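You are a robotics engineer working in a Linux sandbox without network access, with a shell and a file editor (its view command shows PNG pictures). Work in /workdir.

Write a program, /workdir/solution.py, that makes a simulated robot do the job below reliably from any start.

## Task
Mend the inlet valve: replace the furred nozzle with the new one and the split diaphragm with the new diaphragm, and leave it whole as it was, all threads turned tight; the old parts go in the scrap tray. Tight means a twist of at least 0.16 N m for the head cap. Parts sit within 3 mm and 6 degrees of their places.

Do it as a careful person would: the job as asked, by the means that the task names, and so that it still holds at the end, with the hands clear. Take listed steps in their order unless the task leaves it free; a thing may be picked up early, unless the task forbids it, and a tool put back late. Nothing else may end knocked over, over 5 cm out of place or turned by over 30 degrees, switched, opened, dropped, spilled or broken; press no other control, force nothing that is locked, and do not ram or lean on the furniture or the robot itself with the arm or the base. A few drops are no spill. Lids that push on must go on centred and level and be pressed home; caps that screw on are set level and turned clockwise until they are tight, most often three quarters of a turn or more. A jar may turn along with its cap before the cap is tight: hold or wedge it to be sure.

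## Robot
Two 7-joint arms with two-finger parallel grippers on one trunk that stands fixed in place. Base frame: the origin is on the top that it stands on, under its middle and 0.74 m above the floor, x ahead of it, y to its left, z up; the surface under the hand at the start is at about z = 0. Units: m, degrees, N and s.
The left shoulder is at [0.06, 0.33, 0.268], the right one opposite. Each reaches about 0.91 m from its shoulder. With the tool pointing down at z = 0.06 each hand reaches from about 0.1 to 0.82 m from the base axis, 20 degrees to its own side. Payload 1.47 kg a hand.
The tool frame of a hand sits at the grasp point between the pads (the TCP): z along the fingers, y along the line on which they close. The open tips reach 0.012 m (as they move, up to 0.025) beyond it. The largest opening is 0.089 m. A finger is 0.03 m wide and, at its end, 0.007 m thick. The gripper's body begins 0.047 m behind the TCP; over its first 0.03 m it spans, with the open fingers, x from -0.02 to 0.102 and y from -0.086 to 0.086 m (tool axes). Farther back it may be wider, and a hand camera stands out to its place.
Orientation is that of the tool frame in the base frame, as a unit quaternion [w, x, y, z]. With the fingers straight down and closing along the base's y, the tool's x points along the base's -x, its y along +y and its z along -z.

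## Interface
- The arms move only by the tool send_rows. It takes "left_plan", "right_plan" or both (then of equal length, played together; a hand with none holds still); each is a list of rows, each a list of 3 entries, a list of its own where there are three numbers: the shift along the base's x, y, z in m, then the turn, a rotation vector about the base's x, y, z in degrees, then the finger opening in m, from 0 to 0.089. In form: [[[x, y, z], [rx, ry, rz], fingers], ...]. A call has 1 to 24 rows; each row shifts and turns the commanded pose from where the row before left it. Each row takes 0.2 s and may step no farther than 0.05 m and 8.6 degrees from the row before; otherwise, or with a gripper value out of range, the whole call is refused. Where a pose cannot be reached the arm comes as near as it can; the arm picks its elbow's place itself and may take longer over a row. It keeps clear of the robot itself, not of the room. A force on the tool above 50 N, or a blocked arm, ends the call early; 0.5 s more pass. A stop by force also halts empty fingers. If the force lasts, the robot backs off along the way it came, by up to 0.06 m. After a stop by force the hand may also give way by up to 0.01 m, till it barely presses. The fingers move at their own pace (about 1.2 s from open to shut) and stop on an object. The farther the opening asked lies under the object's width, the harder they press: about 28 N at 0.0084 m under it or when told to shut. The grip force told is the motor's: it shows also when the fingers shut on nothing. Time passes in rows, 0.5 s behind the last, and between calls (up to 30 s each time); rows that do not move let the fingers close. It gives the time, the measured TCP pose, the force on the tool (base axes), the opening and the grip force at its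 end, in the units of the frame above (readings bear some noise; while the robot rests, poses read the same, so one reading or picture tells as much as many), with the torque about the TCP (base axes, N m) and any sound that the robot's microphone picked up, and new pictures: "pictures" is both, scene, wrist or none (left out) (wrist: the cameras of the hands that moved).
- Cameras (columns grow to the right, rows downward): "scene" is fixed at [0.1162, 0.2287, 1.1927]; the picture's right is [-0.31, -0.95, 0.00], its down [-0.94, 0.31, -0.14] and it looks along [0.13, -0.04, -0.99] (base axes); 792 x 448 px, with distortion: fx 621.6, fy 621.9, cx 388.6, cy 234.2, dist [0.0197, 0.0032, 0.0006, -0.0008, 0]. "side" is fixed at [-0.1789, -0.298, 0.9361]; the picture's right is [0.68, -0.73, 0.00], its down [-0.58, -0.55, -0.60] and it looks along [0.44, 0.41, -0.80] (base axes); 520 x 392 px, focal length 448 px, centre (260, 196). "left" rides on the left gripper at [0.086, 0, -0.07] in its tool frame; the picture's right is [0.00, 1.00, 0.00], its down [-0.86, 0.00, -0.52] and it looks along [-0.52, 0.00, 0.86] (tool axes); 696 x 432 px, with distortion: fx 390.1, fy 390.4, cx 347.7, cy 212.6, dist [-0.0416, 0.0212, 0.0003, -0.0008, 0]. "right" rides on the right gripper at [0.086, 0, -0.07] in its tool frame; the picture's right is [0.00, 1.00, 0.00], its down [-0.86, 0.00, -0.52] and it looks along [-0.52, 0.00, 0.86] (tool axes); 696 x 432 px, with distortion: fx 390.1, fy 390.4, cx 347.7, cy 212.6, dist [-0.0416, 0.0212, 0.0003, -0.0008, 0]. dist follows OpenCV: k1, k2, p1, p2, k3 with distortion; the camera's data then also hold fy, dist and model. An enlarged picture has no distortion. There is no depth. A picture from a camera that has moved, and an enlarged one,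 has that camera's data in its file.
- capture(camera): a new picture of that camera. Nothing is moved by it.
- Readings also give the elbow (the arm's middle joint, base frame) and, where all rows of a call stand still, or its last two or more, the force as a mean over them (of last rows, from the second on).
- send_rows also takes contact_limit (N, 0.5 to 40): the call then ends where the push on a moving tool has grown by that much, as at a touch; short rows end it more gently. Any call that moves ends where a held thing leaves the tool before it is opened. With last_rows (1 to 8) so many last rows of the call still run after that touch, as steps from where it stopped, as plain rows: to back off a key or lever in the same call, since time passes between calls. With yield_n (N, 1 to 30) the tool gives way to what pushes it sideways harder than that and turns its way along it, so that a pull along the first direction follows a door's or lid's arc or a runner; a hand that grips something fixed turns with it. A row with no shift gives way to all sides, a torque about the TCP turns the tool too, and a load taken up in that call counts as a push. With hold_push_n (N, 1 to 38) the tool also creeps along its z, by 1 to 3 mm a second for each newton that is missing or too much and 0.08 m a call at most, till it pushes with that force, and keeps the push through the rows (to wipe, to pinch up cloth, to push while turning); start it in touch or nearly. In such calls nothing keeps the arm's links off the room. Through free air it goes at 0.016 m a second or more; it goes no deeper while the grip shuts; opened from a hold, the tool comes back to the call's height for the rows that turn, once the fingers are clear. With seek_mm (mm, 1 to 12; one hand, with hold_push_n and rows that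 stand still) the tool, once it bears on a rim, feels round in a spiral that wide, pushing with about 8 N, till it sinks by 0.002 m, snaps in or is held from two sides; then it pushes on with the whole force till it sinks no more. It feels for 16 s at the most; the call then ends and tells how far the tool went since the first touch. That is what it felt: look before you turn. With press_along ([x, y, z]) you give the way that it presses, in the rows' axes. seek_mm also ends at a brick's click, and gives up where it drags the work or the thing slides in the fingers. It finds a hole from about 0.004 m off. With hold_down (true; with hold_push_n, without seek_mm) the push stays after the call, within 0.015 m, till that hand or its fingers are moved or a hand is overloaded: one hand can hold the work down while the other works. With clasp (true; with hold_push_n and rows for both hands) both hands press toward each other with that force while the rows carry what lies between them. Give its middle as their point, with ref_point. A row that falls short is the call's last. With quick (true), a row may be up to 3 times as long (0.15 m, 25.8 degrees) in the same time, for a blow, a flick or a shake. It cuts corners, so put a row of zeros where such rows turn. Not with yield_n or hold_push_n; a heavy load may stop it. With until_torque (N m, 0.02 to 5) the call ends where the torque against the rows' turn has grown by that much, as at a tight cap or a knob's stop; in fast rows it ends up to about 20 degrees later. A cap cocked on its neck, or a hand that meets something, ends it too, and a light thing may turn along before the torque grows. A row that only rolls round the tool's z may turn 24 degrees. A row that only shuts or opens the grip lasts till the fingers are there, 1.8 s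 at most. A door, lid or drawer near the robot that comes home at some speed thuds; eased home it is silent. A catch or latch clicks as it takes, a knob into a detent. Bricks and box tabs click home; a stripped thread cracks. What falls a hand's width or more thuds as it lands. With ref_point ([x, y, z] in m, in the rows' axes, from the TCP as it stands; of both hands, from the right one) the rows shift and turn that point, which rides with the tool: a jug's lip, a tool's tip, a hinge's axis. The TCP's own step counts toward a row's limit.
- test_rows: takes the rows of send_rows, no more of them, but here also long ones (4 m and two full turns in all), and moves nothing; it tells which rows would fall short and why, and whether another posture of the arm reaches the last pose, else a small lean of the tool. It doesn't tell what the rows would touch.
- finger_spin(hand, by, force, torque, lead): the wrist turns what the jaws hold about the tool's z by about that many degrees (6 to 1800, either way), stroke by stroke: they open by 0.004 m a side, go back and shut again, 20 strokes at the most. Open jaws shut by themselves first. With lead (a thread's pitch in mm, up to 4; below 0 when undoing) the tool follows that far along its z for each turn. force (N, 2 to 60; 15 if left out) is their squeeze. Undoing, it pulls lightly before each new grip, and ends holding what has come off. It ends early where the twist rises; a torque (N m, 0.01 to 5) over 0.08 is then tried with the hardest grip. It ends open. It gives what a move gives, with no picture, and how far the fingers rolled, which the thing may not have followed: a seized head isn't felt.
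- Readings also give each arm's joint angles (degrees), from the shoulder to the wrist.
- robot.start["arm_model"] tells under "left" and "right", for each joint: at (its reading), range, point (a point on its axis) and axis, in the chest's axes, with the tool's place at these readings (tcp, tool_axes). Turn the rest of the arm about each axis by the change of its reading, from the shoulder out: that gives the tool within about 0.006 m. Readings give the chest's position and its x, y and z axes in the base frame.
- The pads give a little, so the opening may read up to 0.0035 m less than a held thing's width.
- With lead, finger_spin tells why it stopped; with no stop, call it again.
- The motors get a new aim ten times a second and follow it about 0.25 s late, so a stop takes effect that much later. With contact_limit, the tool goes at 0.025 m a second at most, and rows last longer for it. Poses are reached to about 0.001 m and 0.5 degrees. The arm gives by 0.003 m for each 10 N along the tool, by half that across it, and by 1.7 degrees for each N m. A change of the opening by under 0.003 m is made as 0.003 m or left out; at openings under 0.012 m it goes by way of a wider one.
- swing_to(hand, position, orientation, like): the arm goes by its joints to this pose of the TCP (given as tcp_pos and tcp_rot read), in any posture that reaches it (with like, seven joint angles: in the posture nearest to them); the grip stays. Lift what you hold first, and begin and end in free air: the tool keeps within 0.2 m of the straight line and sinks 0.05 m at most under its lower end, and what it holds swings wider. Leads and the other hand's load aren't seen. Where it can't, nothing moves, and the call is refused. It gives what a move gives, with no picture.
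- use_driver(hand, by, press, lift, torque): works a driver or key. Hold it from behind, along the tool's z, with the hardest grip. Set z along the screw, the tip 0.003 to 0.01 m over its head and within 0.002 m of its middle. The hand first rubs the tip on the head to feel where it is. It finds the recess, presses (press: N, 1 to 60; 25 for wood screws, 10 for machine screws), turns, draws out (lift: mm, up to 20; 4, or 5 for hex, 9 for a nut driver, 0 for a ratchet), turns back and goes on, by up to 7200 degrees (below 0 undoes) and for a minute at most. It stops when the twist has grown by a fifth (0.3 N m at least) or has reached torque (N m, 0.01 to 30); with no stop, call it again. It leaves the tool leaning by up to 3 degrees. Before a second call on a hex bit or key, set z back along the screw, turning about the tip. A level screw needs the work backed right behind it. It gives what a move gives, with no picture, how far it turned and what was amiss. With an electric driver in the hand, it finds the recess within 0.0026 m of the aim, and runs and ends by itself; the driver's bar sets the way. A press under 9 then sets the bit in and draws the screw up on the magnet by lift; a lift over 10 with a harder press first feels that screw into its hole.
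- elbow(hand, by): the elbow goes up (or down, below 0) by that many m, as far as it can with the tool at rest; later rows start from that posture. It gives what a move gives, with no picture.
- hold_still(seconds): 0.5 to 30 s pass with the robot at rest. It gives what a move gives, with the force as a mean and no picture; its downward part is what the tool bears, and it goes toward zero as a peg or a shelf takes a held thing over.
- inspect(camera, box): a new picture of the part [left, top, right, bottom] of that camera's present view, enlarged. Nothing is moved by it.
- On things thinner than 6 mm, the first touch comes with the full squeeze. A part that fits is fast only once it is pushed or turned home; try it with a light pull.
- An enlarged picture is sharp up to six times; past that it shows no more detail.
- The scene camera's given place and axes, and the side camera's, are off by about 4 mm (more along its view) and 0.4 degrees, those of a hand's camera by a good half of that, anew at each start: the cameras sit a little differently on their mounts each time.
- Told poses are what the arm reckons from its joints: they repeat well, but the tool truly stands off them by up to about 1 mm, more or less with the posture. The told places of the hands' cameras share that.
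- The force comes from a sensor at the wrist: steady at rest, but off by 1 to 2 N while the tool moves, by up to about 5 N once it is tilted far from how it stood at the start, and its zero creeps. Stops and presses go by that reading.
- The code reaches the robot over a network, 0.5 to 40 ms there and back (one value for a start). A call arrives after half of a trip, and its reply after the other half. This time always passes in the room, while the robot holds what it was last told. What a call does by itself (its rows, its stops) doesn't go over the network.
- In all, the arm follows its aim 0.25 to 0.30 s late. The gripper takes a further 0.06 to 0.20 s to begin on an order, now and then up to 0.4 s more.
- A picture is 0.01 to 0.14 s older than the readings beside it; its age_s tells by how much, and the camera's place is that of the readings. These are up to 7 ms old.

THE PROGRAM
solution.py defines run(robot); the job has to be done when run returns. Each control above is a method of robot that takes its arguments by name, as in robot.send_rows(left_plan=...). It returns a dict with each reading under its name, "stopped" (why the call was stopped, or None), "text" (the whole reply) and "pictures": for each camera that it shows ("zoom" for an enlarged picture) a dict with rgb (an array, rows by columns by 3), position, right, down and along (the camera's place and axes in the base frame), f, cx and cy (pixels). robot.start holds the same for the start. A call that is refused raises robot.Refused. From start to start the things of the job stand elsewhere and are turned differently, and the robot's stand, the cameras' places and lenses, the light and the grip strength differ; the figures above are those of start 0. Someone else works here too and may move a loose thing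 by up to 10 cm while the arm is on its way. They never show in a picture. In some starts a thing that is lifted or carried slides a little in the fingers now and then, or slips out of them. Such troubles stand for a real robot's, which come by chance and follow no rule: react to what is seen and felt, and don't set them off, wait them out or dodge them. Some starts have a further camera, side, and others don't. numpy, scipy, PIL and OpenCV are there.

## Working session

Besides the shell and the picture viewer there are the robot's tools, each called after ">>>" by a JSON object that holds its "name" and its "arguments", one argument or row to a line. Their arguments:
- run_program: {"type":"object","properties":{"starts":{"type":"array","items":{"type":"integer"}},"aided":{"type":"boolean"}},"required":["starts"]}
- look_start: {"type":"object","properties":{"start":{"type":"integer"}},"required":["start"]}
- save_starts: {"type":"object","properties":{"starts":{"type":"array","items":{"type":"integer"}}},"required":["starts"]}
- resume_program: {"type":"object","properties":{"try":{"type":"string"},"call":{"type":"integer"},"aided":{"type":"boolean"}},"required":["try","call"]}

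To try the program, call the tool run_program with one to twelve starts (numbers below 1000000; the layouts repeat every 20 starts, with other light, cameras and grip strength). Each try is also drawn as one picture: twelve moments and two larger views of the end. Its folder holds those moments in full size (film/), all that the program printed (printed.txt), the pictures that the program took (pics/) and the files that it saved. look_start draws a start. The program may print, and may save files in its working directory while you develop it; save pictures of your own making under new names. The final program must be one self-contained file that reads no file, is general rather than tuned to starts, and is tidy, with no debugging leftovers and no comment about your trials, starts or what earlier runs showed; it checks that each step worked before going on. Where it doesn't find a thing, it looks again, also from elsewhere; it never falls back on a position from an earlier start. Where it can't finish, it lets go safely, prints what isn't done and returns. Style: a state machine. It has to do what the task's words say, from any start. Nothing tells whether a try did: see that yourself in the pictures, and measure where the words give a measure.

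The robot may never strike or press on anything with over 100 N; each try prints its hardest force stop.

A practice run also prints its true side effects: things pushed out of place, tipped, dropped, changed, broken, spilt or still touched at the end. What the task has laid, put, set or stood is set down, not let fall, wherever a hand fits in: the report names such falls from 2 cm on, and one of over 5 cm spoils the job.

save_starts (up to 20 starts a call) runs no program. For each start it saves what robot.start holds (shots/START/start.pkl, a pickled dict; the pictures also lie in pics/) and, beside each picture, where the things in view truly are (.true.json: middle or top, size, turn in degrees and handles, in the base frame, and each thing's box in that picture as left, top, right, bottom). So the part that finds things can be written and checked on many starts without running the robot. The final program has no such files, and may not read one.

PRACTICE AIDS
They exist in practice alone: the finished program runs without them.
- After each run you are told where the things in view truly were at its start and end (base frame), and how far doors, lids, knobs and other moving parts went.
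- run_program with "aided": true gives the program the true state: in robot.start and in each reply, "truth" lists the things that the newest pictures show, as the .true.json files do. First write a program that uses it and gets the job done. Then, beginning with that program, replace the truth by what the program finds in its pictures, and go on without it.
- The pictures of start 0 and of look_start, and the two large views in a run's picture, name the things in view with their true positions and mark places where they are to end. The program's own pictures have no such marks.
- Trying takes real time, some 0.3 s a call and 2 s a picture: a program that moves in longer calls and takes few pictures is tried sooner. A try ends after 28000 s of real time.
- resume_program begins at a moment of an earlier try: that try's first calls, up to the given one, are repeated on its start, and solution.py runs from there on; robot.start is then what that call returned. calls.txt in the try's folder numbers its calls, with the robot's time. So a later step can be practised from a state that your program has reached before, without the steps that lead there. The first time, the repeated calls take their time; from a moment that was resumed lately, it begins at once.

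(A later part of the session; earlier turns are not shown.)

```bash
cd /workdir; cat src/p3*.py src/p4*.py
```

```text
# --------------------------------------------------------------------------------------------- vision

# Limits of redness, blueness and lightness. The first two are log ratios to green, less those of the table.
COLOURS = {
    "table": ((-0.045, 0.045), (-0.08, 0.06), (3.5, 9.0)),
    "wood": ((0.01, 0.12), (-0.25, -0.03), (3.5, 9.0)),
    "brown": ((0.06, 0.5), (-0.13, 0.1), (2.8, 5.1)),
    "red": ((0.3, 9.0), (-0.3, 0.4), (0.0, 9.0)),
    "orange": ((0.25, 9.0), (-9.0, -0.08), (0.0, 9.0)),
    "blue": ((-9.0, -0.22), (0.28, 9.0), (0.0, 9.0)),
    "pale": ((-0.08, -0.022), (-0.02, 0.125), (4.0, 9.0)),
    "grey": ((-0.06, 0.2), (0.045, 0.135), (3.4, 5.0)),
    "white": ((-0.085, -0.015), (0.04, 0.17), (4.3, 9.0)),
    "black": ((-0.2, 0.03), (0.08, 0.4), (0.0, 4.5))}
FAINT_EDGE = 0.012


def sample(image, pixels):
    """The image's values at an array of pixels with two or three dimensions."""
    grid = np.asarray(pixels, np.float32)
    if grid.ndim == 2:
        return sample(image, grid[:, None])[:, 0]
    return cv2.remap(image, grid, None, cv2.INTER_LINEAR)


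def tones(rgb):
    """Redness, blueness and lightness of each pixel."""
    level = np.log(cv2.blur(rgb.astype(np.float32), (3, 3)) + 8)
    return np.dstack([level[..., 0] - level[..., 1], level[..., 2] - level[..., 1], level.mean(2)])


def edge_map(rgb):
    """Thin edges: for each pixel its strength, 0 to 1, times the cosine and sine of twice its direction."""
    level = cv2.GaussianBlur(np.log(rgb.astype(np.float32) + 30), (0, 0), 1.1)
    dx, dy = cv2.Sobel(level, -1, 1, 0, scale=1 / 8), cv2.Sobel(level, -1, 0, 1, scale=1 / 8)
    double = np.dstack([(dx * dx - dy * dy).mean(2), (2 * dx * dy).mean(2)])
    power = np.hypot(double[..., 0], double[..., 1])
    across = np.arctan2(double[..., 1], double[..., 0]) / 2
    step = np.dstack([np.cos(across), np.sin(across)])
    grid = np.dstack(np.meshgrid(np.arange(rgb.shape[1]), np.arange(rgb.shape[0])))
    ridge = (power >= sample(power, grid + step)) & (power > sample(power, grid - step))
    return double * (ridge / (power + FAINT_EDGE ** 2))[..., None]


def doubled(normals):
    return np.column_stack([2 * normals[:, 0] ** 2 - 1, 2 * normals[:, 0] * normals[:, 1]])


class View:
    """A picture and the pose of its camera. screen is what of the robot stands in the way, and tint is the
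    redness and blueness of the table in this camera."""

    def __init__(self, picture, pose=None, screen=(), tint=(0.0, 0.0)):
        self.rgb, self.screen, self.tint = picture["rgb"], list(screen), tint
        told = np.column_stack([picture[key] for key in ("right", "down", "along", "position")])
        self.pose = np.vstack([told, [0, 0, 0, 1]]) if pose is None else pose
        self.eye = self.pose[:3, 3]
        self.focal = np.array([picture["f"], picture.get("fy", picture["f"])], float)
        self.centre = np.array([picture["cx"], picture["cy"]], float)
        self.dist = np.array(picture.get("dist", np.zeros(5)), float)
        self.size = np.array(self.rgb.shape[1::-1])

    def project(self, points):
        local = apply(inverse(self.pose), points)
        x, y = (local[..., k] / np.maximum(local[..., 2], MM) for k in (0, 1))
        k1, k2, p1, p2, k3 = self.dist
        r2 = np.minimum(x * x + y * y, 1.5)
        scale = 1 + r2 * (k1 + r2 * (k2 + r2 * k3)) + np.clip(2 * p1 * y + 2 * p2 * x, -0.1, 0.1)
        return np.stack([x * scale + p2 * r2, y * scale + p1 * r2], -1) * self.focal + self.centre

    def on_level(self, pixels, height):
        """Where the rays through the pixels meet the level plane at that height."""
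        lens = np.array([[self.focal[0], 0, self.centre[0]], [0, self.focal[1], self.centre[1]], Z])
        flat = cv2.undistortPoints(np.asarray(pixels, float).reshape(-1, 1, 2), lens, self.dist)[:, 0]
        rays = np.column_stack([flat, np.ones(len(flat))]) @ self.pose[:3, :3].T
        return self.eye + rays * ((height - self.eye[2]) / np.minimum(rays[:, 2:], -0.02))

    def scale(self, point):
        """Pixels to the metre at a point."""
        return self.focal[0] / max((point - self.eye) @ self.pose[:3, 2], 0.03)

    def frames(self, points):
        pixels = self.project(points)
        return ((pixels > 3) & (pixels < self.size - 4)).all(-1)

    def shows(self, points, scene=()):
        seen = self.frames(points)
        seen[seen] = ~hidden(points[seen], self.eye, self.screen + list(scene))
        return seen

    @cached_property
    def edges(self):
        return edge_map(self.rgb)

    @cached_property
    def tones(self):
        return tones(self.rgb)

    @cached_property
    def unscreened(self):
        return ~self.silhouette(self.screen, grow=4)

    def coloured(self, colour):
        low, high = np.array(COLOURS[colour]).T + (*self.tint, 0.0)
        return cv2.inRange(self.tones, low, high) > 0

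    def silhouette(self, scene, grow=0, above=-np.inf):
        """A mask of the scene, or of those of its solids that rise above a height."""
        mask = np.zeros(self.size[::-1], np.uint8)
        for shape, pose in scene:
            for hull in shape.hulls:
                points = apply(pose, hull)
                points = points[(points - self.eye) @ self.pose[:3, 2] > 5 * MM]
                if len(points) > 2 and points[:, 2].max() > above:
                    pixels = np.clip(self.project(points), -8000, 8000).round().astype(np.int32)
                    cv2.fillConvexPoly(mask, cv2.convexHull(pixels), 1)
        return (cv2.dilate(mask, np.ones((2 * grow + 1,) * 2, np.uint8)) if grow else mask) > 0

    def filling(self, shape, pose, colour, scene=()):
        """The part of the shape's visible surface that has the colour, or None where too little shows."""
        points = apply(pose, shape.skin(length(shape.size) / 25))
        points = points[self.shows(points, [(shape, pose), *scene])]
        if len(points) < 12:
            return None
        return float(sample(self.coloured(colour).astype(np.float32), self.project(points)).mean())

    def blobs(self, colour, masked):
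        """The pixels of each patch of that colour. A dark colour is also told from shadows by darker limits."""
        coloured = self.coloured(colour) & self.unscreened & ~masked
        lightest, blobs = COLOURS[colour][2][1], []
        for limit in lightest - np.arange(0.0, 1.0, 0.3 if lightest < 5 else 1.0):
            mask = (coloured & (self.tones[..., 2] < limit)).astype(np.uint8)
            for operation in (cv2.MORPH_OPEN, cv2.MORPH_CLOSE):
                mask = cv2.morphologyEx(mask, operation, np.ones((3, 3), np.uint8))
            labels = ndimage.label(mask)[0]
            blobs += [np.column_stack(cells[::-1]) for cells in ndimage.value_indices(labels, ignore_value=0).values()]
        return blobs


class Trace:
    """The visible edges of a shape in one view, and how they move there along six freedoms."""

    def __init__(self, view, shape, pose, scene, freedoms):
        self.view = view
        middle = apply(pose, shape.middle)
        self.window = max(1.0, 0.15 * MM * view.scale(middle))
        step = max(4 / view.scale(middle), length(shape.size) / 90)
        points, tangents = shape.edges(apply(inverse(pose), view.eye), step)
        points, tangents = apply(pose, points), tangents @ pose[:3, :3].T
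        own = ~hidden(points, view.eye, [(shape, pose)])
        seen = own & view.shows(points, scene)
        self.count, self.share = int(seen.sum()), seen.sum() / max(own.sum(), 1)
        points, tangents = points[seen], tangents[seen]
        self.pixels = view.project(points)
        along = unit(view.project(points + 0.1 * MM * tangents) - self.pixels)
        self.normals = np.column_stack([-along[:, 1], along[:, 0]])
        self.double = doubled(self.normals)
        self.motion = np.stack([(view.project(apply(freedoms(0.01 * step), points)) - self.pixels) * 100
                                for step in np.eye(6)], -1)
        self.slope = np.einsum("ni,nik->nk", self.normals, self.motion)

    def agreement(self, edges, pixels):
        """How strong an edge of the right direction lies at each of an (edge point, place) array of pixels."""
        found = sample(edges, pixels)
        along = np.einsum("nmi,ni->nm", found, self.double)
        return np.maximum(2 * along - np.hypot(found[..., 0], found[..., 1]), 0.0)

    def profile(self, reach):
        offsets = np.arange(-np.ceil(reach), np.ceil(reach) + 1)
        pixels = self.pixels[:, None] + offsets[:, None] * self.normals[:, None]
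        return offsets, self.agreement(self.view.edges, pixels)


class Fit:
    """Fits a shape to the edges in some views, starting from a rough pose.

    slack is how far that pose may be off: three shifts in mm and three turns in degrees, along the axes
    of the given frame. Afterwards pose is the result, share the part of the shape's edges that could be
    seen, and support the part of those that the pictures show.
    """

    def __init__(self, shape, pose, views, slack, scene=(), frame=None):
        self.shape, self.views, self.scene = shape, views, list(scene)
        self.pose, self.slack, self.offset = pose, np.array(slack, float), np.zeros(6)
        self.axes = np.eye(3) if frame is None else frame[:3, :3]
        self.share = self.support = 0.0
        window = self.search()
        for window in (window, window / 2, 1.0):
            self.refine(window)
        self.judge()

    def freedoms(self, step):
        middle, step = apply(self.pose, self.shape.middle), step * self.slack
        return shift(*(middle + self.axes @ step[:3] * MM)) @ turn(self.axes @ step[3:]) @ shift(*-middle)

    def traces(self):
        traces = [Trace(view, self.shape, self.pose, self.scene, self.freedoms) for view in self.views]
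        return [trace for trace in traces if trace.count >= 8]

    def move(self, step):
        self.pose = self.freedoms(step) @ self.pose
        self.offset = self.offset + step

    def search(self):
        """Tries a grid of poses on blurred edges and takes the best. Gives the grid's step in pixels."""
        traces = self.traces()
        if not traces:
            return 1.0
        slope = np.vstack([trace.slope for trace in traces])
        _, travel, directions = np.linalg.svd(slope / np.sqrt(len(slope)), full_matrices=False)
        step = 1.5
        while np.prod(2 * np.round(travel / step) + 1) > 2500:
            step *= 1.15
        ticks = [np.arange(-n, n + 1) * step / max(t, step) for t, n in zip(travel, np.round(travel / step))]
        grid = np.stack(np.meshgrid(*ticks), -1).reshape(-1, 6) @ directions
        score = np.zeros(len(grid))
        for trace in traces:
            blurred = cv2.GaussianBlur(trace.view.edges, (0, 0), step)
            pixels = trace.pixels[:, None] + np.einsum("nik,mk->nmi", trace.motion, grid)
            score += np.minimum(trace.agreement(blurred, pixels), 0.4 / step).sum(0)
        self.move(grid[np.argmax(score * np.exp(-0.06 * (grid ** 2).sum(1)))])
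        return 1.5 * step

    def refine(self, widest):
        """Least squares, each edge point drawn to the edges in a window that narrows."""
        traces = self.traces()
        profiles = [trace.profile(3 * max(widest, trace.window) + 2) for trace in traces]
        step = np.zeros(6)
        for narrowing in np.geomspace(1.0, 0.5, 8):
            matrix, pull = 4 * np.eye(6), -4 * self.offset
            for trace, (offsets, strength) in zip(traces, profiles):
                window = max(widest * narrowing, trace.window)
                near = strength * np.exp(-0.5 * ((offsets - (trace.slope @ step)[:, None]) / window) ** 2)
                mass = near.sum(1) + 1e-9
                weight = mass / (mass + 0.3) * min(1.0, 120 / trace.count) / window ** 2
                matrix += trace.slope.T @ (trace.slope * weight[:, None])
                pull += trace.slope.T @ (weight * (near @ offsets) / mass)
            step = np.linalg.solve(matrix, pull)
        self.move(step)

    def judge(self):
        traces = self.traces()
        if traces:
            found = [trace.profile(1.5 * trace.window)[1].sum(1) > 0.3 for trace in traces]
            self.support = float(np.concatenate(found).mean())
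            self.share = float(max(trace.share for trace in traces))


CELL = 3 * MM
PLAN = np.dstack(np.meshgrid(np.arange(-0.05, 0.85, CELL), np.arange(-0.7, 0.75, CELL)))


def cells(points):
    """The column and row on the plan of each point."""
    return ((points[..., :2] - PLAN[0, 0]) / CELL).round().astype(np.int32)


def on_plan(view, image, height):
    """An image from a view redrawn on the table's plan, as if all that it shows lay at that height."""
    return sample(image, view.project(np.dstack([PLAN, np.full(PLAN.shape[:2], height)])))


def upright_places(outline, views, count):
    """The likeliest poses on the table for a thing with this outline, a solid whose top is looked for."""
    height = outline.frame[2, 3] + outline.half[2]
    edges, cover = 0.0, 0.0
    for view in views:
        known = cv2.erode(on_plan(view, view.unscreened.astype(np.float32), height), np.ones((5, 5))) > 0.99
        edges = edges + edge_map(on_plan(view, view.rgb, height)) * known[..., None]
        cover = cover + known
    edges = cv2.GaussianBlur((edges / np.sqrt(np.maximum(cover, 1))[..., None]).astype(np.float32), (0, 0), 1.2)
    points, tangents = Shape(outline).edges(outline.frame[:3, 3] + Z, CELL)
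    top = (points[:, 2] > height - 0.5 * MM) & (np.abs(tangents[:, 2]) < 0.5)
    points, tangents = points[top] - outline.frame[:3, 3], tangents[top]
    reach = int(length(outline.half) / CELL) + 2
    yaws = [0.0] if isinstance(outline, Round) else np.arange(0, 180, np.degrees(2.5 / reach))
    best, best_yaw = np.zeros(PLAN.shape[:2], np.float32), np.zeros(PLAN.shape[:2])
    for yaw in yaws:
        spin = turn(Z, yaw)
        columns, rows = (apply(spin, points)[:, :2] / CELL + reach).round().astype(int).T
        kernel = np.zeros((2 * reach + 1, 2 * reach + 1, 2), np.float32)
        kernel[rows, columns] = -doubled(apply(spin, tangents))
        score = sum(cv2.filter2D(edges[..., k], -1, kernel[..., k], borderType=cv2.BORDER_CONSTANT) for k in (0, 1))
        best_yaw[score > best] = yaw
        best = np.maximum(best, score)
    places = []
    for _ in range(count):
        cell = np.unravel_index(np.argmax(best), best.shape)
        best[np.linalg.norm(PLAN - PLAN[cell], axis=2) < 0.02] = 0
        places += [shift(*PLAN[cell]) @ turn(Z, best_yaw[cell] + flip) @ shift(*-outline.frame[:2, 3])
                   for flip in ((0,) if len(yaws) == 1 else (0, 180))]
    return places


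# ----------------------------------------------------------------------------------------------- arms

WIDE_OPEN, LOOKING = 0.089, 0.06


class Arm:
    """The kinematics of one arm, with the elbow up.

    Its polar coordinates are the azimuth, radius and height of the TCP about the shoulder, the spin of the
    tool, which is 0 with the camera outwards, and two numbers for the tool's lean.
    """

    def __init__(self, start, side, tool):
        model = start["arm_model"][side]
        chest = np.array(start["chest axes"]).T
        self.points = np.array(model["point"]) @ chest.T + start["chest position"]
        self.axes = unit(np.array(model["axis"]) @ chest.T)
        self.at, self.limits, self.tool = np.array(model["at"]), np.array(model["range"]), tool
        self.base, self.hand_length = self.points[0, :2], -apply(inverse(tool), self.points[5])[2]
        self.inward = -np.sign(self.base[1])
        self.refused = []     # poses that it was found not to reach

    def polar(self, poses):
        offset, x, z = poses[..., :2, 3] - self.base, poses[..., :3, 0], poses[..., :3, 2]
        levelled = x[..., :2] + z[..., :2] * x[..., 2:] / np.maximum(1 - z[..., 2:], 1e-6)
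        azimuth, spin, towards = (np.degrees(np.arctan2(v[..., 1], v[..., 0])) for v in (offset, levelled, z))
        lean, towards = np.degrees(np.arccos(np.clip(-z[..., 2], -1, 1))), np.radians(towards - azimuth)
        return np.stack([azimuth, np.linalg.norm(offset, axis=-1), poses[..., 2, 3], wrapped(spin - azimuth),
                         lean * np.sin(towards), -lean * np.cos(towards)], -1)

    def pose(self, azimuth, radius, height, spin=0.0, *lean):
        return (shift(*self.base, height) @ turn(Z, azimuth) @ shift(radius) @ turn([*(lean or (0, 0)), 0])
                @ turn(Z, spin) @ turn(X, 180))

    def sweep(self, start, end, step):
        """Poses after start, up to end, along a line in polar coordinates."""
        a, b = self.polar(start), self.polar(end)
        count = 1
        while True:
            poses = [self.pose(*(a + (b - a) * k / count)) for k in range(count + 1)]
            excess = max(max(apart(p, q) / step, length(turn_between(p, q)) / 8) for p, q in zip(poses, poses[1:]))
            if excess <= 1 and np.abs(b - a).max() < 30 * count:
                return poses[1:]
            count = max(int(count * excess), count) + 1

    def awkwardness(self, poses, spun=True):
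        """A first guess at how badly each of the poses suits the arm, with or without regard to their spin."""
        azimuth, radius, _, spin, *lean = self.polar(poses).T
        lean, spin = np.hypot(*lean), np.abs(spin) * spun
        stretch = np.linalg.norm(poses[..., :3, 3] - self.hand_length * poses[..., :3, 2] - self.points[0], axis=-1).T
        other_arm = np.linalg.norm(poses[..., :2, 3] - self.base * (1, -1), axis=-1).T
        refusals = sum(np.linalg.norm(poses[..., :3, 3] - bad[:3, 3], axis=-1).T < 0.1 for bad in self.refused)
        cost = ((lean / 40) ** 2 + spin / 900 + np.maximum(spin - 115, 0) / 40
                + np.maximum(azimuth * self.inward - 60, 0) / 15 + 25 * np.maximum(0.34 - other_arm, 0)
                + 15 * np.maximum(0.29 - stretch, 0) + 6 * np.maximum(stretch - 0.52, 0) + 0.4 * refusals)
        beyond = (lean > 66) | (spin > 152) | (radius < 0.13) | (stretch < 0.235) | (stretch > 0.7)
        return np.where(beyond, np.inf, cost)

    def chain(self, joints):
        """The tool's pose, and a point and the axis of each joint."""
        pose, points, axes = np.eye(4), [], []
        for point, axis, change in zip(self.points, self.axes, joints - self.at):
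            points.append(apply(pose, point))
            axes.append(pose[:3, :3] @ axis)
            pose = pose @ shift(*point) @ turn(axis, change) @ shift(*-point)
        return pose @ self.tool, np.array(points), np.array(axes)

    def solve(self, pose):
        """Joint angles well within their limits that give the pose, or None."""
        if any(apart(pose, bad) < 0.025 and length(turn_between(pose, bad)) < 20 for bad in self.refused):
            return None
        azimuth, _, _, spin, _, _ = self.polar(pose)
        joints = np.array([azimuth * self.inward, 0, 0, 90, 0, 90, -spin * self.inward])
        for _ in range(40):
            tool, points, axes = self.chain(joints)
            error = np.concatenate([pose[:3, 3] - tool[:3, 3], 0.3 * np.radians(turn_between(tool, pose))])
            if length(error) < 0.5 * MM:
                within = (joints > self.limits[:, 0] + 7) & (joints < self.limits[:, 1] - 7)
                return joints if within.all() else None
            slope = np.hstack([np.cross(axes, tool[:3, 3] - points), 0.3 * axes]).T
            slope[:, 2] = 0
            step = np.degrees(slope.T @ np.linalg.solve(slope @ slope.T + 1e-4 * np.eye(6), error))
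            joints = joints + step * min(1.0, 25 / np.abs(step).max())
        return None

    def wrist(self, joints):
        """Points along the middle of the forearm's outer half and of the wrist."""
        points = self.chain(joints)[1]
        return np.vstack([np.linspace(points[3], points[5], 9)[4:], (points[5] + points[6]) / 2])


class Hand:
    """One arm's gripper, force sensor and camera. aim is the commanded pose, and pose the measured one."""

    def __init__(self, robot, side):
        self.robot, self.side = robot, side
        self.note(robot.start)
        self.arm = Arm(robot.start, side, self.pose)
        self.aim, self.opening = self.pose, WIDE_OPEN
        self.lens = robot.start["pictures"][side]
        self.mount = inverse(self.pose) @ View(self.lens).pose
        self.tint = (0.0, 0.0)
        self.load = self.hold = None      # the part in the fingers, and its pose in the tool's frame
        self.home = self.arm.pose(-55 * self.arm.inward, 0.42, 0.42)
        self.home_joints = self.arm.solve(self.home).tolist()

    @property
    def idle(self):
        return apart(self.aim, self.home) < 0.01

    def note(self, reply):
        w, x, y, z = reply[self.side + "_tcp_rot"]
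        self.pose = shift(*reply[self.side + "_tcp_pos"])
        self.pose[:3, :3] = Rotation.from_quat([x, y, z, w]).as_matrix()
        self.width = reply[self.side + "_grip_width"]
        self.force, self.torque = np.array(reply[self.side + "_ft_force"]), np.array(reply[self.side + "_torque"])
        self.settled = False

    def settle(self):
        if not self.settled:
            self.note(self.robot.hold_still(seconds=0.5))
            self.settled = True

    def rows(self, path):
        """Rows through the poses, and the aim that they leave after the robot's rounding."""
        rows, aim = [], self.aim
        for pose in path:
            step, spin = np.round(pose[:3, 3] - aim[:3, 3], 4), np.round(turn_between(aim, pose), 1)
            rows.append([step.tolist(), spin.tolist(), round(float(self.opening), 4)])
            aim = stepped(aim, step, spin)
        return {self.side + "_plan": rows}, aim

    def can_follow(self, path, onward):
        picks = np.linspace(len(path) - 1, 0, min(len(path), 20)).round().astype(int)[::-1]
        reply = self.robot.test_rows(**self.rows([*(path[k] for k in picks), *onward])[0])
        return not any("would fall short" in key for key in reply)

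    def follow(self, path, **limits):
        """Goes through the poses, one a row. Tells whether something stopped it."""
        for first in range(0, len(path), 24):
            plan, self.aim = self.rows(path[first:first + 24])
            reply = self.robot.send_rows(**plan, **limits)
            self.note(reply)
            if reply["stopped"]:
                self.aim = self.pose
            self.check_load()
            if reply["stopped"]:
                return True
        return False

    def go(self, path, **limits):
        """Follows a path through free air."""
        if self.follow(path, **limits):
            raise Trouble(f"the {self.side} hand met something on its way")
        for _ in range(3):
            if apart(self.pose, path[-1]) < 1.5 * MM and length(turn_between(self.pose, path[-1])) < 1.0:
                return
            if self.settled:
                self.aim = self.pose
                self.follow(line(self.aim, path[-1], 0.01), contact_limit=10)
            self.settle()
        if apart(self.pose, path[-1]) > 4 * MM or length(turn_between(self.pose, path[-1])) > 2.5:
            self.aim = self.pose
            raise Trouble(f"the {self.side} hand fell short of its goal")

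    def go_straight(self, goal, step=0.02, **limits):
        self.go(line(self.aim, goal, step), **limits)

    def feel(self, goal, force, step=MM):
        """Creeps towards the goal. Tells whether it touched something on the way."""
        return self.follow(line(self.aim, goal, step), contact_limit=force)

    def seek(self, direction):
        """Presses in a direction and feels round until the held part sinks into its seat."""
        plan, _ = self.rows([self.aim])
        self.note(self.robot.send_rows(**plan, hold_push_n=8, seek_mm=4, press_along=np.round(direction, 3).tolist()))
        self.aim = self.pose
        self.check_load()

    def swing_home(self):
        """Takes the home pose by the joints, so that the posture is known too."""
        x, y, z, w = Rotation.from_matrix(self.home[:3, :3]).as_quat().tolist()
        self.note(self.robot.swing_to(hand=self.side, position=self.home[:3, 3].tolist(), orientation=[w, x, y, z],
                                      like=self.home_joints))
        self.aim = self.home if apart(self.pose, self.home) < 3 * MM else self.pose

    def grip(self, opening):
        self.opening = opening
        self.follow([self.aim])

    def open(self, opening):
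        self.load = self.hold = None
        self.grip(opening)

    def close_on(self, part):
        self.grip(part.squeeze)
        if abs(self.width - part.width + 0.5 * MM) > 3.2 * MM:
            self.open(part.opening)
            part.measured = part.fitted
            raise Trouble(f"the fingers did not close on the {part.name}")

    def check_load(self):
        if self.load and self.width < self.load.width - 4.5 * MM:
            part, part.pose, part.measured = self.load, self.pose @ self.hold, False
            self.load = self.hold = None
            raise Trouble(f"the {part.name} slipped out of the fingers")

    def look(self, point=None, radius=None, past_load=True):
        """A view from the hand's camera, enlarged round the point if one is given."""
        self.settle()
        camera, screen = self.pose @ self.mount, [(fingers(round(self.width, 4)), self.pose)]
        if self.load and past_load:
            screen.append((self.load.shape, self.pose @ self.hold))
        if point is not None:
            whole = View(self.lens, camera)
            half = np.clip(radius * whole.scale(point), 42, None) * whole.size / whole.size[1]
            if half[1] < 0.4 * whole.size[1]:
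                middle = np.clip(whole.project(point), half, whole.size - half - 1)
                box = np.concatenate([middle - half, middle + half]).round().astype(int).tolist()
                return View(self.robot.inspect(camera=self.side, box=box)["pictures"]["zoom"], camera, screen, self.tint)
        return View(self.robot.capture(camera=self.side)["pictures"][self.side], camera, screen, self.tint)

    def calibrate(self, views):
        """Corrects the camera's mount by where the fingers show, and learns the table's tint."""
        seen = [View({**self.lens, "rgb": view.rgb}, self.mount) for view in views]
        fit = Fit(fingers(round(self.width, 4)), np.eye(4), seen, (10, 10, 10, 0.3, 0.3, 0.3))
        if fit.support < 0.55:
            raise Trouble(f"the {self.side} camera does not show its fingers")
        correction = inverse(self.mount) @ inverse(fit.pose) @ self.mount
        self.mount = self.mount @ correction
        self.tint = np.median(np.vstack([view.tones[view.unscreened] for view in views]), 0)[:2]
        return [View({**self.lens, "rgb": view.rgb}, view.pose @ correction, view.screen, self.tint) for view in views]
```

```bash
cd /workdir; cat src/p5*.py src/p6*.py
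```

```text
# ------------------------------------------------------------------------------------------- planning

HOVER = 50 * MM
STROKE = 45.0
TOUCHING = 1.4 * MM


class Places(NamedTuple):
    """Poses that a part may have, what each costs, and the direction in which it comes and goes."""
    poses: np.ndarray
    costs: object = 0.0
    way: np.ndarray = Z


def cheapest(guesses, extra, patience, bound=np.inf):
    """The index and cost of the best choice, where extra(index) is added to a guess but is slow to work out."""
    best, least, since = None, bound, 0
    for index in np.argsort(guesses):
        if guesses[index] >= least - 0.05 or since > patience * (8 if best is None else 1):
            break
        cost, since = guesses[index] + extra(index), since + 1
        if cost < least:
            best, least, since = index, cost, 0
    return best, (np.inf if best is None else least)


def fouls(part, pose):
    """Whether the hand, at a pose in a part's frame, comes too near what it has to avoid of that part."""
    local = inverse(part.avoid.frame) @ pose
    return any(part.avoid.distance(apply(local, points)).min() < gap
               for points, gap in ((finger_points(part), MM), (PALM.skin(14 * MM), 7 * MM)))


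@lru_cache(maxsize=None)
def grasps(part):
    """The tool's poses in a part's frame that give the pads enough of it, each with a cost."""
    found = []
    heights = np.linspace(*part.between, 41)
    flips, pitches = ((0,), range(-180, 180, 15)) if part.is_round else ((0, 180), (-15, 0, 15))
    for flip, pitch, ahead, deep in itertools.product(flips, pitches, range(-15, 16, 3), np.arange(-3, 16, 1.5)):
        pose = (shift(z=heights.mean()) @ turn(Z, flip) @ turn(Y, 180 + pitch)
                @ shift(ahead * MM, 0, deep * MM - fingertip(part.width)))
        x, _, z = apply(inverse(pose), np.outer(heights, Z)).T
        inside = np.minimum(15 * MM - np.abs(x), fingertip(part.width) - MM - z)
        held = (inside > 0).mean() * np.ptp(heights)
        if held < 0.55 * part.enough or inside.max() < 3 * MM or (part.avoid and fouls(part, pose)):
            continue
        found.append((pose, 2 * max(1 - held / part.enough, 0) + 0.4 * max(1 - inside.max() / (7 * MM), 0)
                      + abs(ahead) / 60 + abs(deep) / 200 + flip / 90))
    return np.array([pose for pose, _ in found]), np.array([cost for _, cost in found])


@lru_cache(maxsize=None)
def finger_points(part):
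    """Points on the fingers, both open for the part and shut on it."""
    return np.vstack([fingers(round(opening, 4)).skin(4.5 * MM) for opening in (part.opening, part.width)])


@lru_cache(maxsize=None)
def tip_points(part):
    """A few points on the ends of the fingers, both open for the part and shut on it."""
    return np.array([(x * MM, side * (opening / 2 + y * MM), fingertip(opening) - z * MM)
                     for opening, y in ((part.width, 2), (part.opening, 7)) for side in (-1, 1)
                     for x, z in ((-16, 20), (-16, 0), (-6, 0), (6, 0), (16, 0), (16, 20))])


class Planner:
    """Chooses grips and paths that keep a hand clear of the table and of the things in a scene."""

    def __init__(self, hand, scene):
        self.hand, self.arm = hand, hand.arm
        self.solids = [(solid, inverse(pose @ solid.frame)) for shape, pose in scene for solid in shape.solids]
        hulls = [apply(pose, hull) for shape, pose in scene for hull in shape.hulls]
        self.lows, self.highs = np.array([h.min(0) for h in hulls]), np.array([h.max(0) for h in hulls])

    def clearance(self, points, enough=0.025):
        """How far a set of points, or each of several sets, keeps from the table and the scene."""
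        room, flat = np.minimum(points[..., 2], enough), points.reshape(-1, 3)
        near = ((self.lows < flat.max(0) + enough) & (self.highs > flat.min(0) - enough)).all(1)
        for k in np.flatnonzero(near):
            close = ((points > self.lows[k] - enough) & (points < self.highs[k] + enough)).all(-1)
            if close.any():
                solid, back = self.solids[k]
                room[close] = np.minimum(room[close], solid.distance(apply(back, points[close])))
        return room.min(-1)

    def room(self, pose, points):
        """The clearance of the hand at a pose; points are those of its fingers and its load."""
        palm = self.clearance(apply(pose, PALM.skin(14 * MM)), 0.03) - 5 * MM
        return palm if palm < 0 else min(palm, self.clearance(apply(pose, points)))

    def reaches(self, pose):
        joints = self.arm.solve(pose)
        return joints is not None and self.clearance(self.arm.wrist(joints), 0.07) > 0.06

    def crowding(self, pose, part, way):
        """The cost of having the fingers round a part at this pose, and of getting there and away."""
        points = finger_points(part)
        if self.room(pose, points) < TOUCHING:
            return np.inf
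        around = [backed(pose, d) for d in (8 * MM, 25 * MM, HOVER)] + [shift(*way * d) @ pose for d in (0.02, HOVER)]
        room = min(self.room(other, points) for other in around)
        if room < TOUCHING or not all(self.reaches(other) for other in (pose, around[2], around[4])):
            return np.inf
        return max(9 * MM - room, 0) / (5 * MM)

    def guesses(self, places, grasp, part):
        """A quick estimate of what each of the places costs, which rules out those where the fingertips touch."""
        poses = places.poses @ grasp
        costs = self.arm.awkwardness(poses) + places.costs
        best = np.argsort(costs)[:min(np.isfinite(costs).sum(), 72)]
        result = np.full(len(poses), np.inf)
        if len(best):
            tips = tip_points(part) @ poses[best, :3, :3].transpose(0, 2, 1) + poses[best, None, :3, 3]
            result[best] = np.where(self.clearance(tips, 2 * TOUCHING) < TOUCHING, np.inf, costs[best])
        return result

    def visit(self, places, grasp, part):
        """The best of the places for a part that is held with this grasp, and its cost."""
        best, cost = cheapest(self.guesses(places, grasp, part),
                              lambda k: self.crowding(places.poses[k] @ grasp, part, places.way), 6)
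        return (None if best is None else places.poses[best]), cost

    def pick(self, part, starts, goals, bound):
        """The tool's pose for picking a part up so that it can be put in one of the goals, and the cost."""
        poses, costs = grasps(part)
        guesses = np.full((len(poses), 2), np.inf)
        guesses[:, 0] = [self.guesses(starts, pose, part).min() for pose in poses]
        for k in np.flatnonzero(costs + guesses[:, 0] < bound):
            guesses[k, 1] = self.guesses(goals, poses[k], part).min()
        found = {}

        def extra(k):
            found[k], cost = self.visit(starts, poses[k], part)
            return cost if found[k] is None else cost + self.visit(goals, poses[k], part)[1] - guesses[k].sum()

        best, cost = cheapest(costs + guesses.sum(1), extra, 20, bound)
        return (None if best is None else found[best] @ poses[best]), cost

    def twisting_grip(self, part, pose):
        """The tool's pose on the cap in the middle of a stroke, and the cost."""
        grasp = shift(z=part.between.mean() + fingertip(part.width) - 3 * MM) @ turn(Y, 180)
        strokes = np.array([part.alike(pose) @ turn(Z, by) @ grasp for by in (0, -STROKE, STROKE)])
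        best, cost = cheapest(self.arm.awkwardness(strokes).max(1),
                              lambda k: max(self.crowding(other, part, Z) for other in strokes[:, k]), 24)
        return (None if best is None else strokes[0, best]), cost

    def outlook(self, point, radius, earlier, hiders):
        """A pose from which the camera sees all round the point, and from another side than the earlier eyes."""
        poses = np.array([shift(*point) @ turn(Z, spin) @ turn(Y, 180 + lean) @ shift(-0.02 + 0.22 * height, 0, -height)
                          for spin in range(0, 360, 20) for lean in (0, -20, 20)
                          for height in np.array([0.11, 0.18, 0.28]) + radius])
        eyes = (poses @ self.hand.mount)[:, :3, 3]
        guesses = self.arm.awkwardness(poses) + 4 * np.linalg.norm(eyes - point, axis=1)
        for eye in earlier:
            guesses += np.maximum(50 - np.degrees(np.arccos(np.clip(unit(eyes - point) @ unit(eye - point), -1, 1))), 0) / 15
        probes = point + Round.circle(min(radius, 0.02), 0.004, 8)

        def extra(k):
            if self.room(poses[k], self.points()) < 0.02 or not self.reaches(poses[k]):
                return np.inf
            return 4 * hidden(probes, eyes[k], hiders).mean()

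        best, cost = cheapest(guesses, extra, 25)
        return (None if best is None else poses[best]), cost

    def points(self):
        """Points on the fingers as they are, and on what they hold."""
        points = fingers(round(self.hand.width, 3)).skin(7 * MM)
        if self.hand.load:
            points = np.vstack([points, apply(self.hand.hold, self.hand.load.shape.skin(6 * MM))])
        return points

    def path(self, goal, step=0.03):
        """A path up, across and down to the goal, as low as keeps clear."""
        start, points = self.hand.aim, self.points()
        needed = min(0.018, self.room(start, points) - MM, self.room(goal, points) - MM)
        best, most = None, -np.inf
        for height in np.arange(min(max(start[2, 3], goal[2, 3]), 0.24), 0.51, 0.025):
            corners = [start] + [raised(pose, max(height - pose[2, 3], 0)) for pose in (start, goal)] + [goal]
            legs = [(a, b) for a, b in zip(corners, corners[1:]) if not np.allclose(a, b)] or [(start, goal)]
            room = min(self.room(pose, points) for leg in legs for pose in self.arm.sweep(*leg, 0.015))
            if room > most:
                best, most = legs, room
            if room >= needed:
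                break
        if most < min(needed, 4 * MM):
            raise Trouble(f"no clear path for the {self.hand.side} hand")
        return [pose for leg in best for pose in self.arm.sweep(*leg, step)]


# -------------------------------------------------------------------------------------------- finding

STATIONS = ((-20, 0.46), (0, 0.22), (60, 0.38))    # azimuth inwards and radius of the survey's pictures
ON_TABLE = (4, 4, 0, 0, 0, 3)                      # the slack of a thing that rests as it is believed to


def attitudes(part, point, views, blobs):
    """Poses near the point in which a part's patch would show as these blobs, the best match first."""
    tilts = range(0, 181, 15) if part.is_round else (0,)
    turns = [turn(Z, yaw) @ turn(Y, tilt) for tilt in tilts for yaw in range(0, 360, 15)
             if yaw == 0 or 0 < tilt < 180 or not part.is_round]
    slope = np.vstack([(view.project(point + np.eye(3) * MM) - view.project(point)).T / MM for view in views])
    centres = np.concatenate([blob.mean(0) for blob in blobs])
    matches = []
    for pose in (shift(*point) @ turned @ shift(*-part.patch.middle) for turned in turns):
        for _ in range(3):
            masks = [view.silhouette([(part.patch, pose)]) for view in views]
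            moments = [cv2.moments(mask.astype(np.uint8)) for mask in masks]
            shown = np.array([m[key] / max(m["m00"], 1) for m in moments for key in ("m10", "m01")])
            pose = shift(*np.linalg.lstsq(slope, centres - shown, rcond=None)[0]) @ pose
        shared = [mask[blob[:, 1], blob[:, 0]].sum() for mask, blob in zip(masks, blobs)]
        overlap = sum(both / (m["m00"] + len(blob) - both) for both, m, blob in zip(shared, moments, blobs))
        sunk = max(-apply(pose, part.shape.corners)[:, 2].min() - 2 * MM, 0)
        matches.append((overlap - 30 * sunk, pose))
    return [pose for _, pose in sorted(matches, key=lambda match: -match[0])]


class Bench:
    """The things on the table, the hands, and the looking that tells where the things are."""

    def __init__(self, robot):
        self.hands = [Hand(robot, side) for side in ("right", "left")]
        self.valve = Thing("valve", STAND, "blue", BASE.solids[0], Shape(FLOAT_ARM.at(FLOAT_POSE)[0]))
        self.tray = Thing("scrap tray", TRAY, "red", Box((-74, 74), (-54, 54), (0, 30)))
        self.block = Thing("spares block", BLOCK, "wood", BLOCK.solids[0])
        self.leaflet = Thing("leaflet", LEAFLET, "white", LEAFLET.solids[0], Shape(LEAFLET.solids[1]))
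        self.old_nozzle, self.new_nozzle = (
            Part(name, NOZZLE, colour, NOZZLE_SEAT, 16, (12.5, 22.5), 9)
            for name, colour in (("furred nozzle", "brown"), ("new nozzle", "red")))
        self.old_diaphragm, self.new_diaphragm = (
            Part(name, DIAPHRAGM, colour, DIAPHRAGM_SEAT, 12, (3, 13), 7, avoid=DIAPHRAGM.solids[0])
            for name, colour in (("split diaphragm", "grey"), ("new diaphragm", "black")))
        self.ring = Part("seat ring", RING, "pale", RING_SEAT, 39, (0, 22), 14, outline=RING.solids[1])
        self.cap = Part("head cap", CAP, "white", CAP_SEAT, 51, (4, 33), 22, outline=CAP.solids[0])
        self.pin = Part("pivot pin", PIN, "orange", PIN_SEAT, 13, (0, 14), 11, lies=90)
        self.float = Part("float arm", FLOAT_ARM, "blue", FLOAT_SEAT, 54, (12, 43), 20, is_round=False,
                          avoid=FLOAT_ARM.solids[1], patch=Shape(FLOAT))
        self.spares = [self.new_nozzle, self.new_diaphragm]
        self.scrap = [self.old_nozzle, self.old_diaphragm]
        self.parts = [self.old_nozzle, self.new_nozzle, self.ring, self.old_diaphragm, self.new_diaphragm,
                      self.cap, self.float, self.pin]     # in the order in which they go on
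        self.things = [self.valve, self.tray, self.block, self.leaflet, *self.parts]
        self.overview = []                             # the last views of the whole table
        self.bare = np.zeros(PLAN.shape[:2], bool)     # where the plan shows bare table

    def scene(self, *without):
        left_out = [*without, *(hand.load for hand in self.hands)]
        return [(ROBOT, np.eye(4))] + [(thing.shape, thing.pose) for thing in self.things
                                       if thing.pose is not None and thing not in left_out]

    def planner(self, hand, *without):
        return Planner(hand, self.scene(*without))

    def holds(self, part):
        return any(hand.load is part for hand in self.hands)

    def park(self, hand):
        if not hand.idle:
            hand.go(self.planner(hand).path(hand.home))

    def travel(self, hand, goal, *onward):
        """Takes a hand to a pose through free air, if it can reach that and the poses that are to follow."""
        for other in self.hands:
            if other is not hand:
                self.park(other)
        path = self.planner(hand).path(goal)
        if not hand.can_follow(path, onward):
            hand.arm.refused += [goal, *onward]
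            raise Trouble(f"the {hand.side} hand cannot reach its goal")
        hand.go(path)

    def view_of(self, point, radius, margin, earlier=()):
        """A view of a ball round the point, from whichever hand gets the better one."""
        busy = [hand for hand in self.hands if hand.load]
        hiders = self.scene(*(thing for thing in self.things if not thing.measured))
        offers = [(*self.planner(hand).outlook(point, radius, earlier, hiders), hand) for hand in busy or self.hands]
        pose, _, hand = min(offers, key=lambda offer: offer[1] + 0.5 * offer[2].idle)
        if pose is None:
            raise Trouble("no camera can be brought to look there")
        if not busy:
            hand.opening = LOOKING
        self.travel(hand, pose)
        return hand.look(point, radius + margin)

    def tour(self):
        """Views of the whole table, from high above all things. The cameras are calibrated on the way."""
        views = []
        for hand in reversed(self.hands):
            if hand.load:
                continue
            hand.opening, seen = LOOKING, []
            for azimuth, radius in STATIONS:
                self.travel(hand, hand.arm.pose(azimuth * hand.arm.inward, radius, 0.46, 0, 0, -10))
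                seen.append(hand.look())
            views += hand.calibrate(seen)
        self.overview = views
        return views

    def colouring(self, thing, pose, views):
        """How much of a thing's patch has its colour in the views, were it at that pose."""
        scene = self.scene(thing)
        shares = [view.filling(thing.patch, pose, thing.colour, scene) for view in views]
        shares = [share for share in shares if share is not None]
        return float(np.mean(shares)) if shares else 0.0

    def sighting(self, thing, pose, views, slack, frame=None):
        """The fit of a thing near a pose, with its merit: what its edges and its colour say for it."""
        fit = Fit(thing.shape, pose, views, slack, self.scene(thing), frame)
        fit.merit = fit.support * min(self.colouring(thing, fit.pose, views) / 0.6, 1.0)
        return fit

    def locate(self, thing, views):
        """Looks for an upright thing all over the views. Tells whether it was found."""
        places = sorted(upright_places(thing.outline, views, 8), key=lambda p: -self.colouring(thing, p, views))
        fits = [self.sighting(thing, place, views, (10, 10, 0, 0, 0, 3)) for place in places[:3]]
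        rough = max(fits, key=lambda fit: fit.merit).pose
        fits += [self.sighting(thing, rough @ turn(Z, flip), views, (20, 20, 0, 0, 0, 3)) for flip in (0, 180)]
        best = max(fits, key=lambda fit: fit.merit)
        thing.measured = best.merit > 0.4
        if thing.measured:
            thing.pose = best.pose
        return thing.measured

    def map_table(self, views):
        votes = 0.0
        for view in views:
            open_to_view = view.unscreened & ~view.silhouette(self.scene())
            votes += on_plan(view, np.where(view.coloured("table"), 1, -1).astype(np.float32) * open_to_view, 0.0)
        self.bare = cv2.medianBlur((votes > 0.3).astype(np.uint8), 7) > 0

    def shun(self, place):
        """Notes that the table is not bare at a place."""
        self.bare &= np.linalg.norm(PLAN - place[:2, 3], axis=2) > 0.04

    def spots(self, part, tilts):
        """Places for a part on bare table, well away from all other things and near the valve."""
        free = self.bare.astype(np.uint8)
        for shape, pose in self.scene(part):
            for hull in shape.hulls:
                cv2.fillConvexPoly(free, cv2.convexHull(cells(apply(pose, hull))), 0)
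        room = cv2.distanceTransform(free, cv2.DIST_L2, 5) * CELL
        grid = PLAN[::7, ::7][room[::7, ::7] > 0.03]
        turned = np.array([turn(Z, yaw) @ part.resting(tilt) for tilt in tilts for yaw in range(0, 360, 15)])
        outline = part.shape.skin(length(part.shape.size) / 6)
        clear = np.array([sample(room, cells(apply(pose, outline)[None, :, :2] + grid[:, None])).min(1)
                          for pose in turned]).T
        tools = np.array([shift(*point) @ turn(X, 180) for point in grid])
        reach = np.min([hand.arm.awkwardness(tools, spun=False) + hand.idle for hand in self.hands], 0)
        reach += 20 * np.maximum(0.25 - np.linalg.norm(grid, axis=1), 0)
        costs = (np.maximum(0.085 - clear, 0) / 0.025 + np.where(clear < 0.02, np.inf, 0)
                 + (reach + 2 * np.linalg.norm(grid - self.valve.pose[:2, 3], axis=1))[:, None])
        poses, prices = [], []
        while len(poses) < 8 * len(turned) and np.isfinite(costs).any():
            k = np.argmin(costs.min(1))
            poses += [shift(*grid[k]) @ pose for pose in turned]
            prices += list(costs[k])
            costs[np.linalg.norm(grid - grid[k], axis=1) < 0.07] = np.inf
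        if not poses:
            raise Trouble(f"there is no room on the table for the {part.name}")
        return Places(np.array(poses), np.array(prices))

    def patches(self, part, view, height):
        """The patches in a view that may be the part at that height: their places, pixels and likelihoods."""
        floors = [self.valve, self.block, self.tray, *(other for other in self.parts if other.fitted)]
        masked = (view.silhouette(self.scene(part, *(floor for floor in floors if floor.colour != part.colour)), 3)
                  | view.silhouette(self.scene(part), 3, above=height + 0.025))
        ground = (view.coloured("table") | view.coloured("wood")).astype(np.float32)
        found = []
        for pixels in view.blobs(part.colour, masked):
            centre = pixels.mean(0)
            point = view.on_level(centre, height)[0]
            size = len(pixels) / view.scale(point) ** 2 / (0.75 * np.sort(part.patch.size)[1:].prod())
            if 0.15 < size < 2.0 and (point[:2] > PLAN[0, 0]).all() and (point[:2] < PLAN[-1, -1]).all():
                around = centre + Round.circle(0.75 * part.patch.size.max() * view.scale(point), 0, 24)[:, :2]
                found.append((point, pixels, min(size, 1 / size) * (0.1 + sample(ground, around).mean())))
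        return found

    def candidates(self, part, views):
        """Points on the table where the part may lie, the likeliest first."""
        height = part.patch.size.min() / 2
        found = [(point, odds) for view in views for point, _, odds in self.patches(part, view, height)]
        points = []
        while found:
            point, _ = max(found, key=lambda a: a[1] + sum(b[1] for b in found if length(a[0] - b[0]) < 0.03))
            found = [other for other in found if length(other[0] - point) > 0.04]
            points.append(point)
        return points

    def examine(self, part, point):
        """Measures a part that seems to lie about the point, from two sides. Tells whether it is there."""
        views, blobs = [], []
        for margin in (0.035, 0.02):
            views.append(self.view_of(point, part.radius, margin, [view.eye for view in views]))
            patches = self.patches(part, views[-1], point[2])
            if not patches:
                return False
            point, pixels, _ = max(patches, key=lambda patch: patch[2] / (0.03 + length(patch[0] - point)))
            blobs.append(pixels)
        poses = attitudes(part, point, views, blobs)
        usual = [pose for pose in poses[5:] if abs(angle(pose[:3, 2], Z) - part.lies) < 1]
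        slack = (3, 3, 3, 10, 10, 0 if part.is_round else 10)
        fits = [self.sighting(part, pose, views, slack, pose) for pose in poses[:5] + usual[:1]]
        most = 0.35
        for fit in fits:
            rest = part.settled(fit.pose, self.levels(apply(fit.pose, part.shape.middle)))
            sunk = apply(fit.pose, part.shape.corners)[:, 2].min() < -3 * MM
            merit = fit.merit * (1.15 if rest is not None else 0.5 if sunk else 1.0)
            if merit > most:
                most, part.pose, part.measured = merit, fit.pose if rest is None else rest, True
        return part.measured

    def levels(self, point):
        """The heights on which a part may stand at a point: the valve's plate, the tray, the table or the block."""
        for thing in (self.valve, self.tray):
            slab = thing.shape.solids[0]
            if thing.measured and (np.abs(apply(inverse(thing.pose @ slab.frame), point)) < slab.half)[:2].all():
                return [2 * slab.half[2]]
        return [0.0, BLOCK.high[2]]

    def seat_of(self, part):
        """The part's pose in its seat, and the direction in which it comes out."""
        return self.valve.pose @ part.seat.pose, self.valve.pose[:3, :3] @ part.seat.way

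    def askew(self, part, home, view):
        if not part.seat.askew:
            return False
        fit = Fit(part.shape, home, [view], (4, 4, 0, 8, 8, 0), self.scene(part))
        return angle(fit.pose[:3, 2], home[:3, 2]) > part.seat.askew

    def check_seat(self, part, view):
        """Notes from a view whether a part is in its seat, and whether it is home there."""
        home, _ = self.seat_of(part)
        fit = self.sighting(part, home, [view], (4, 4, 0, 0, 0, 2))
        host = Fit(part.seat.host, self.valve.pose, [view], (3, 3, 0, 0, 0, 0), [(part.shape, fit.pose)])
        error = apart(fit.pose, host.pose @ part.seat.pose if host.support > 0.5 and host.share > 0.3 else home)
        part.fitted = part.measured = fit.merit > 0.35 and error < 6 * MM
        part.suspect = part.fitted and (error > part.seat.play or self.askew(part, home, view))
        if part.fitted:
            part.pose = fit.pose if part.suspect else home

    def find_on_valve(self, part, point):
        """Looks for a part that was last known near the valve's top: in its seat, part way in, or lying there."""
        home, way = self.seat_of(part)
        self.check_seat(part, self.view_of(apply(home, part.shape.middle), part.radius, 0.01))
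        if not part.measured and self.examine(part, point):
            offset = part.pose[:3, 3] - home[:3, 3]
            out, tilt = offset @ way, angle(part.pose[:3, 2], home[:3, 2])
            part.fitted = length(offset - out * way) < 4 * MM and out < part.seat.depth + 3 * MM and tilt < 12
            part.suspect = part.fitted and out > 3 * MM

    def find(self, part):
        """Looks for a part round where it last was, and then all over the table."""
        last, views = None if part.pose is None else part.middle, self.overview
        part.fitted = False
        if last is not None:
            if length(last - apply(self.seat_of(part)[0], part.shape.middle)) < 0.1:
                self.find_on_valve(part, last)
            if part.measured:
                return
            views = [self.view_of(last * (1, 1, 0), 0.12, 1.0)]
        for fresh in (False, True):
            for point in self.candidates(part, self.tour() if fresh else views)[:3]:
                if self.examine(part, point):
                    return
        raise Trouble(f"the {part.name} is nowhere to be seen")

    def in_tray(self, part):
        local = apply(inverse(self.tray.pose), part.middle)
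        return bool((np.abs(local) < TRAY.high).all())
```

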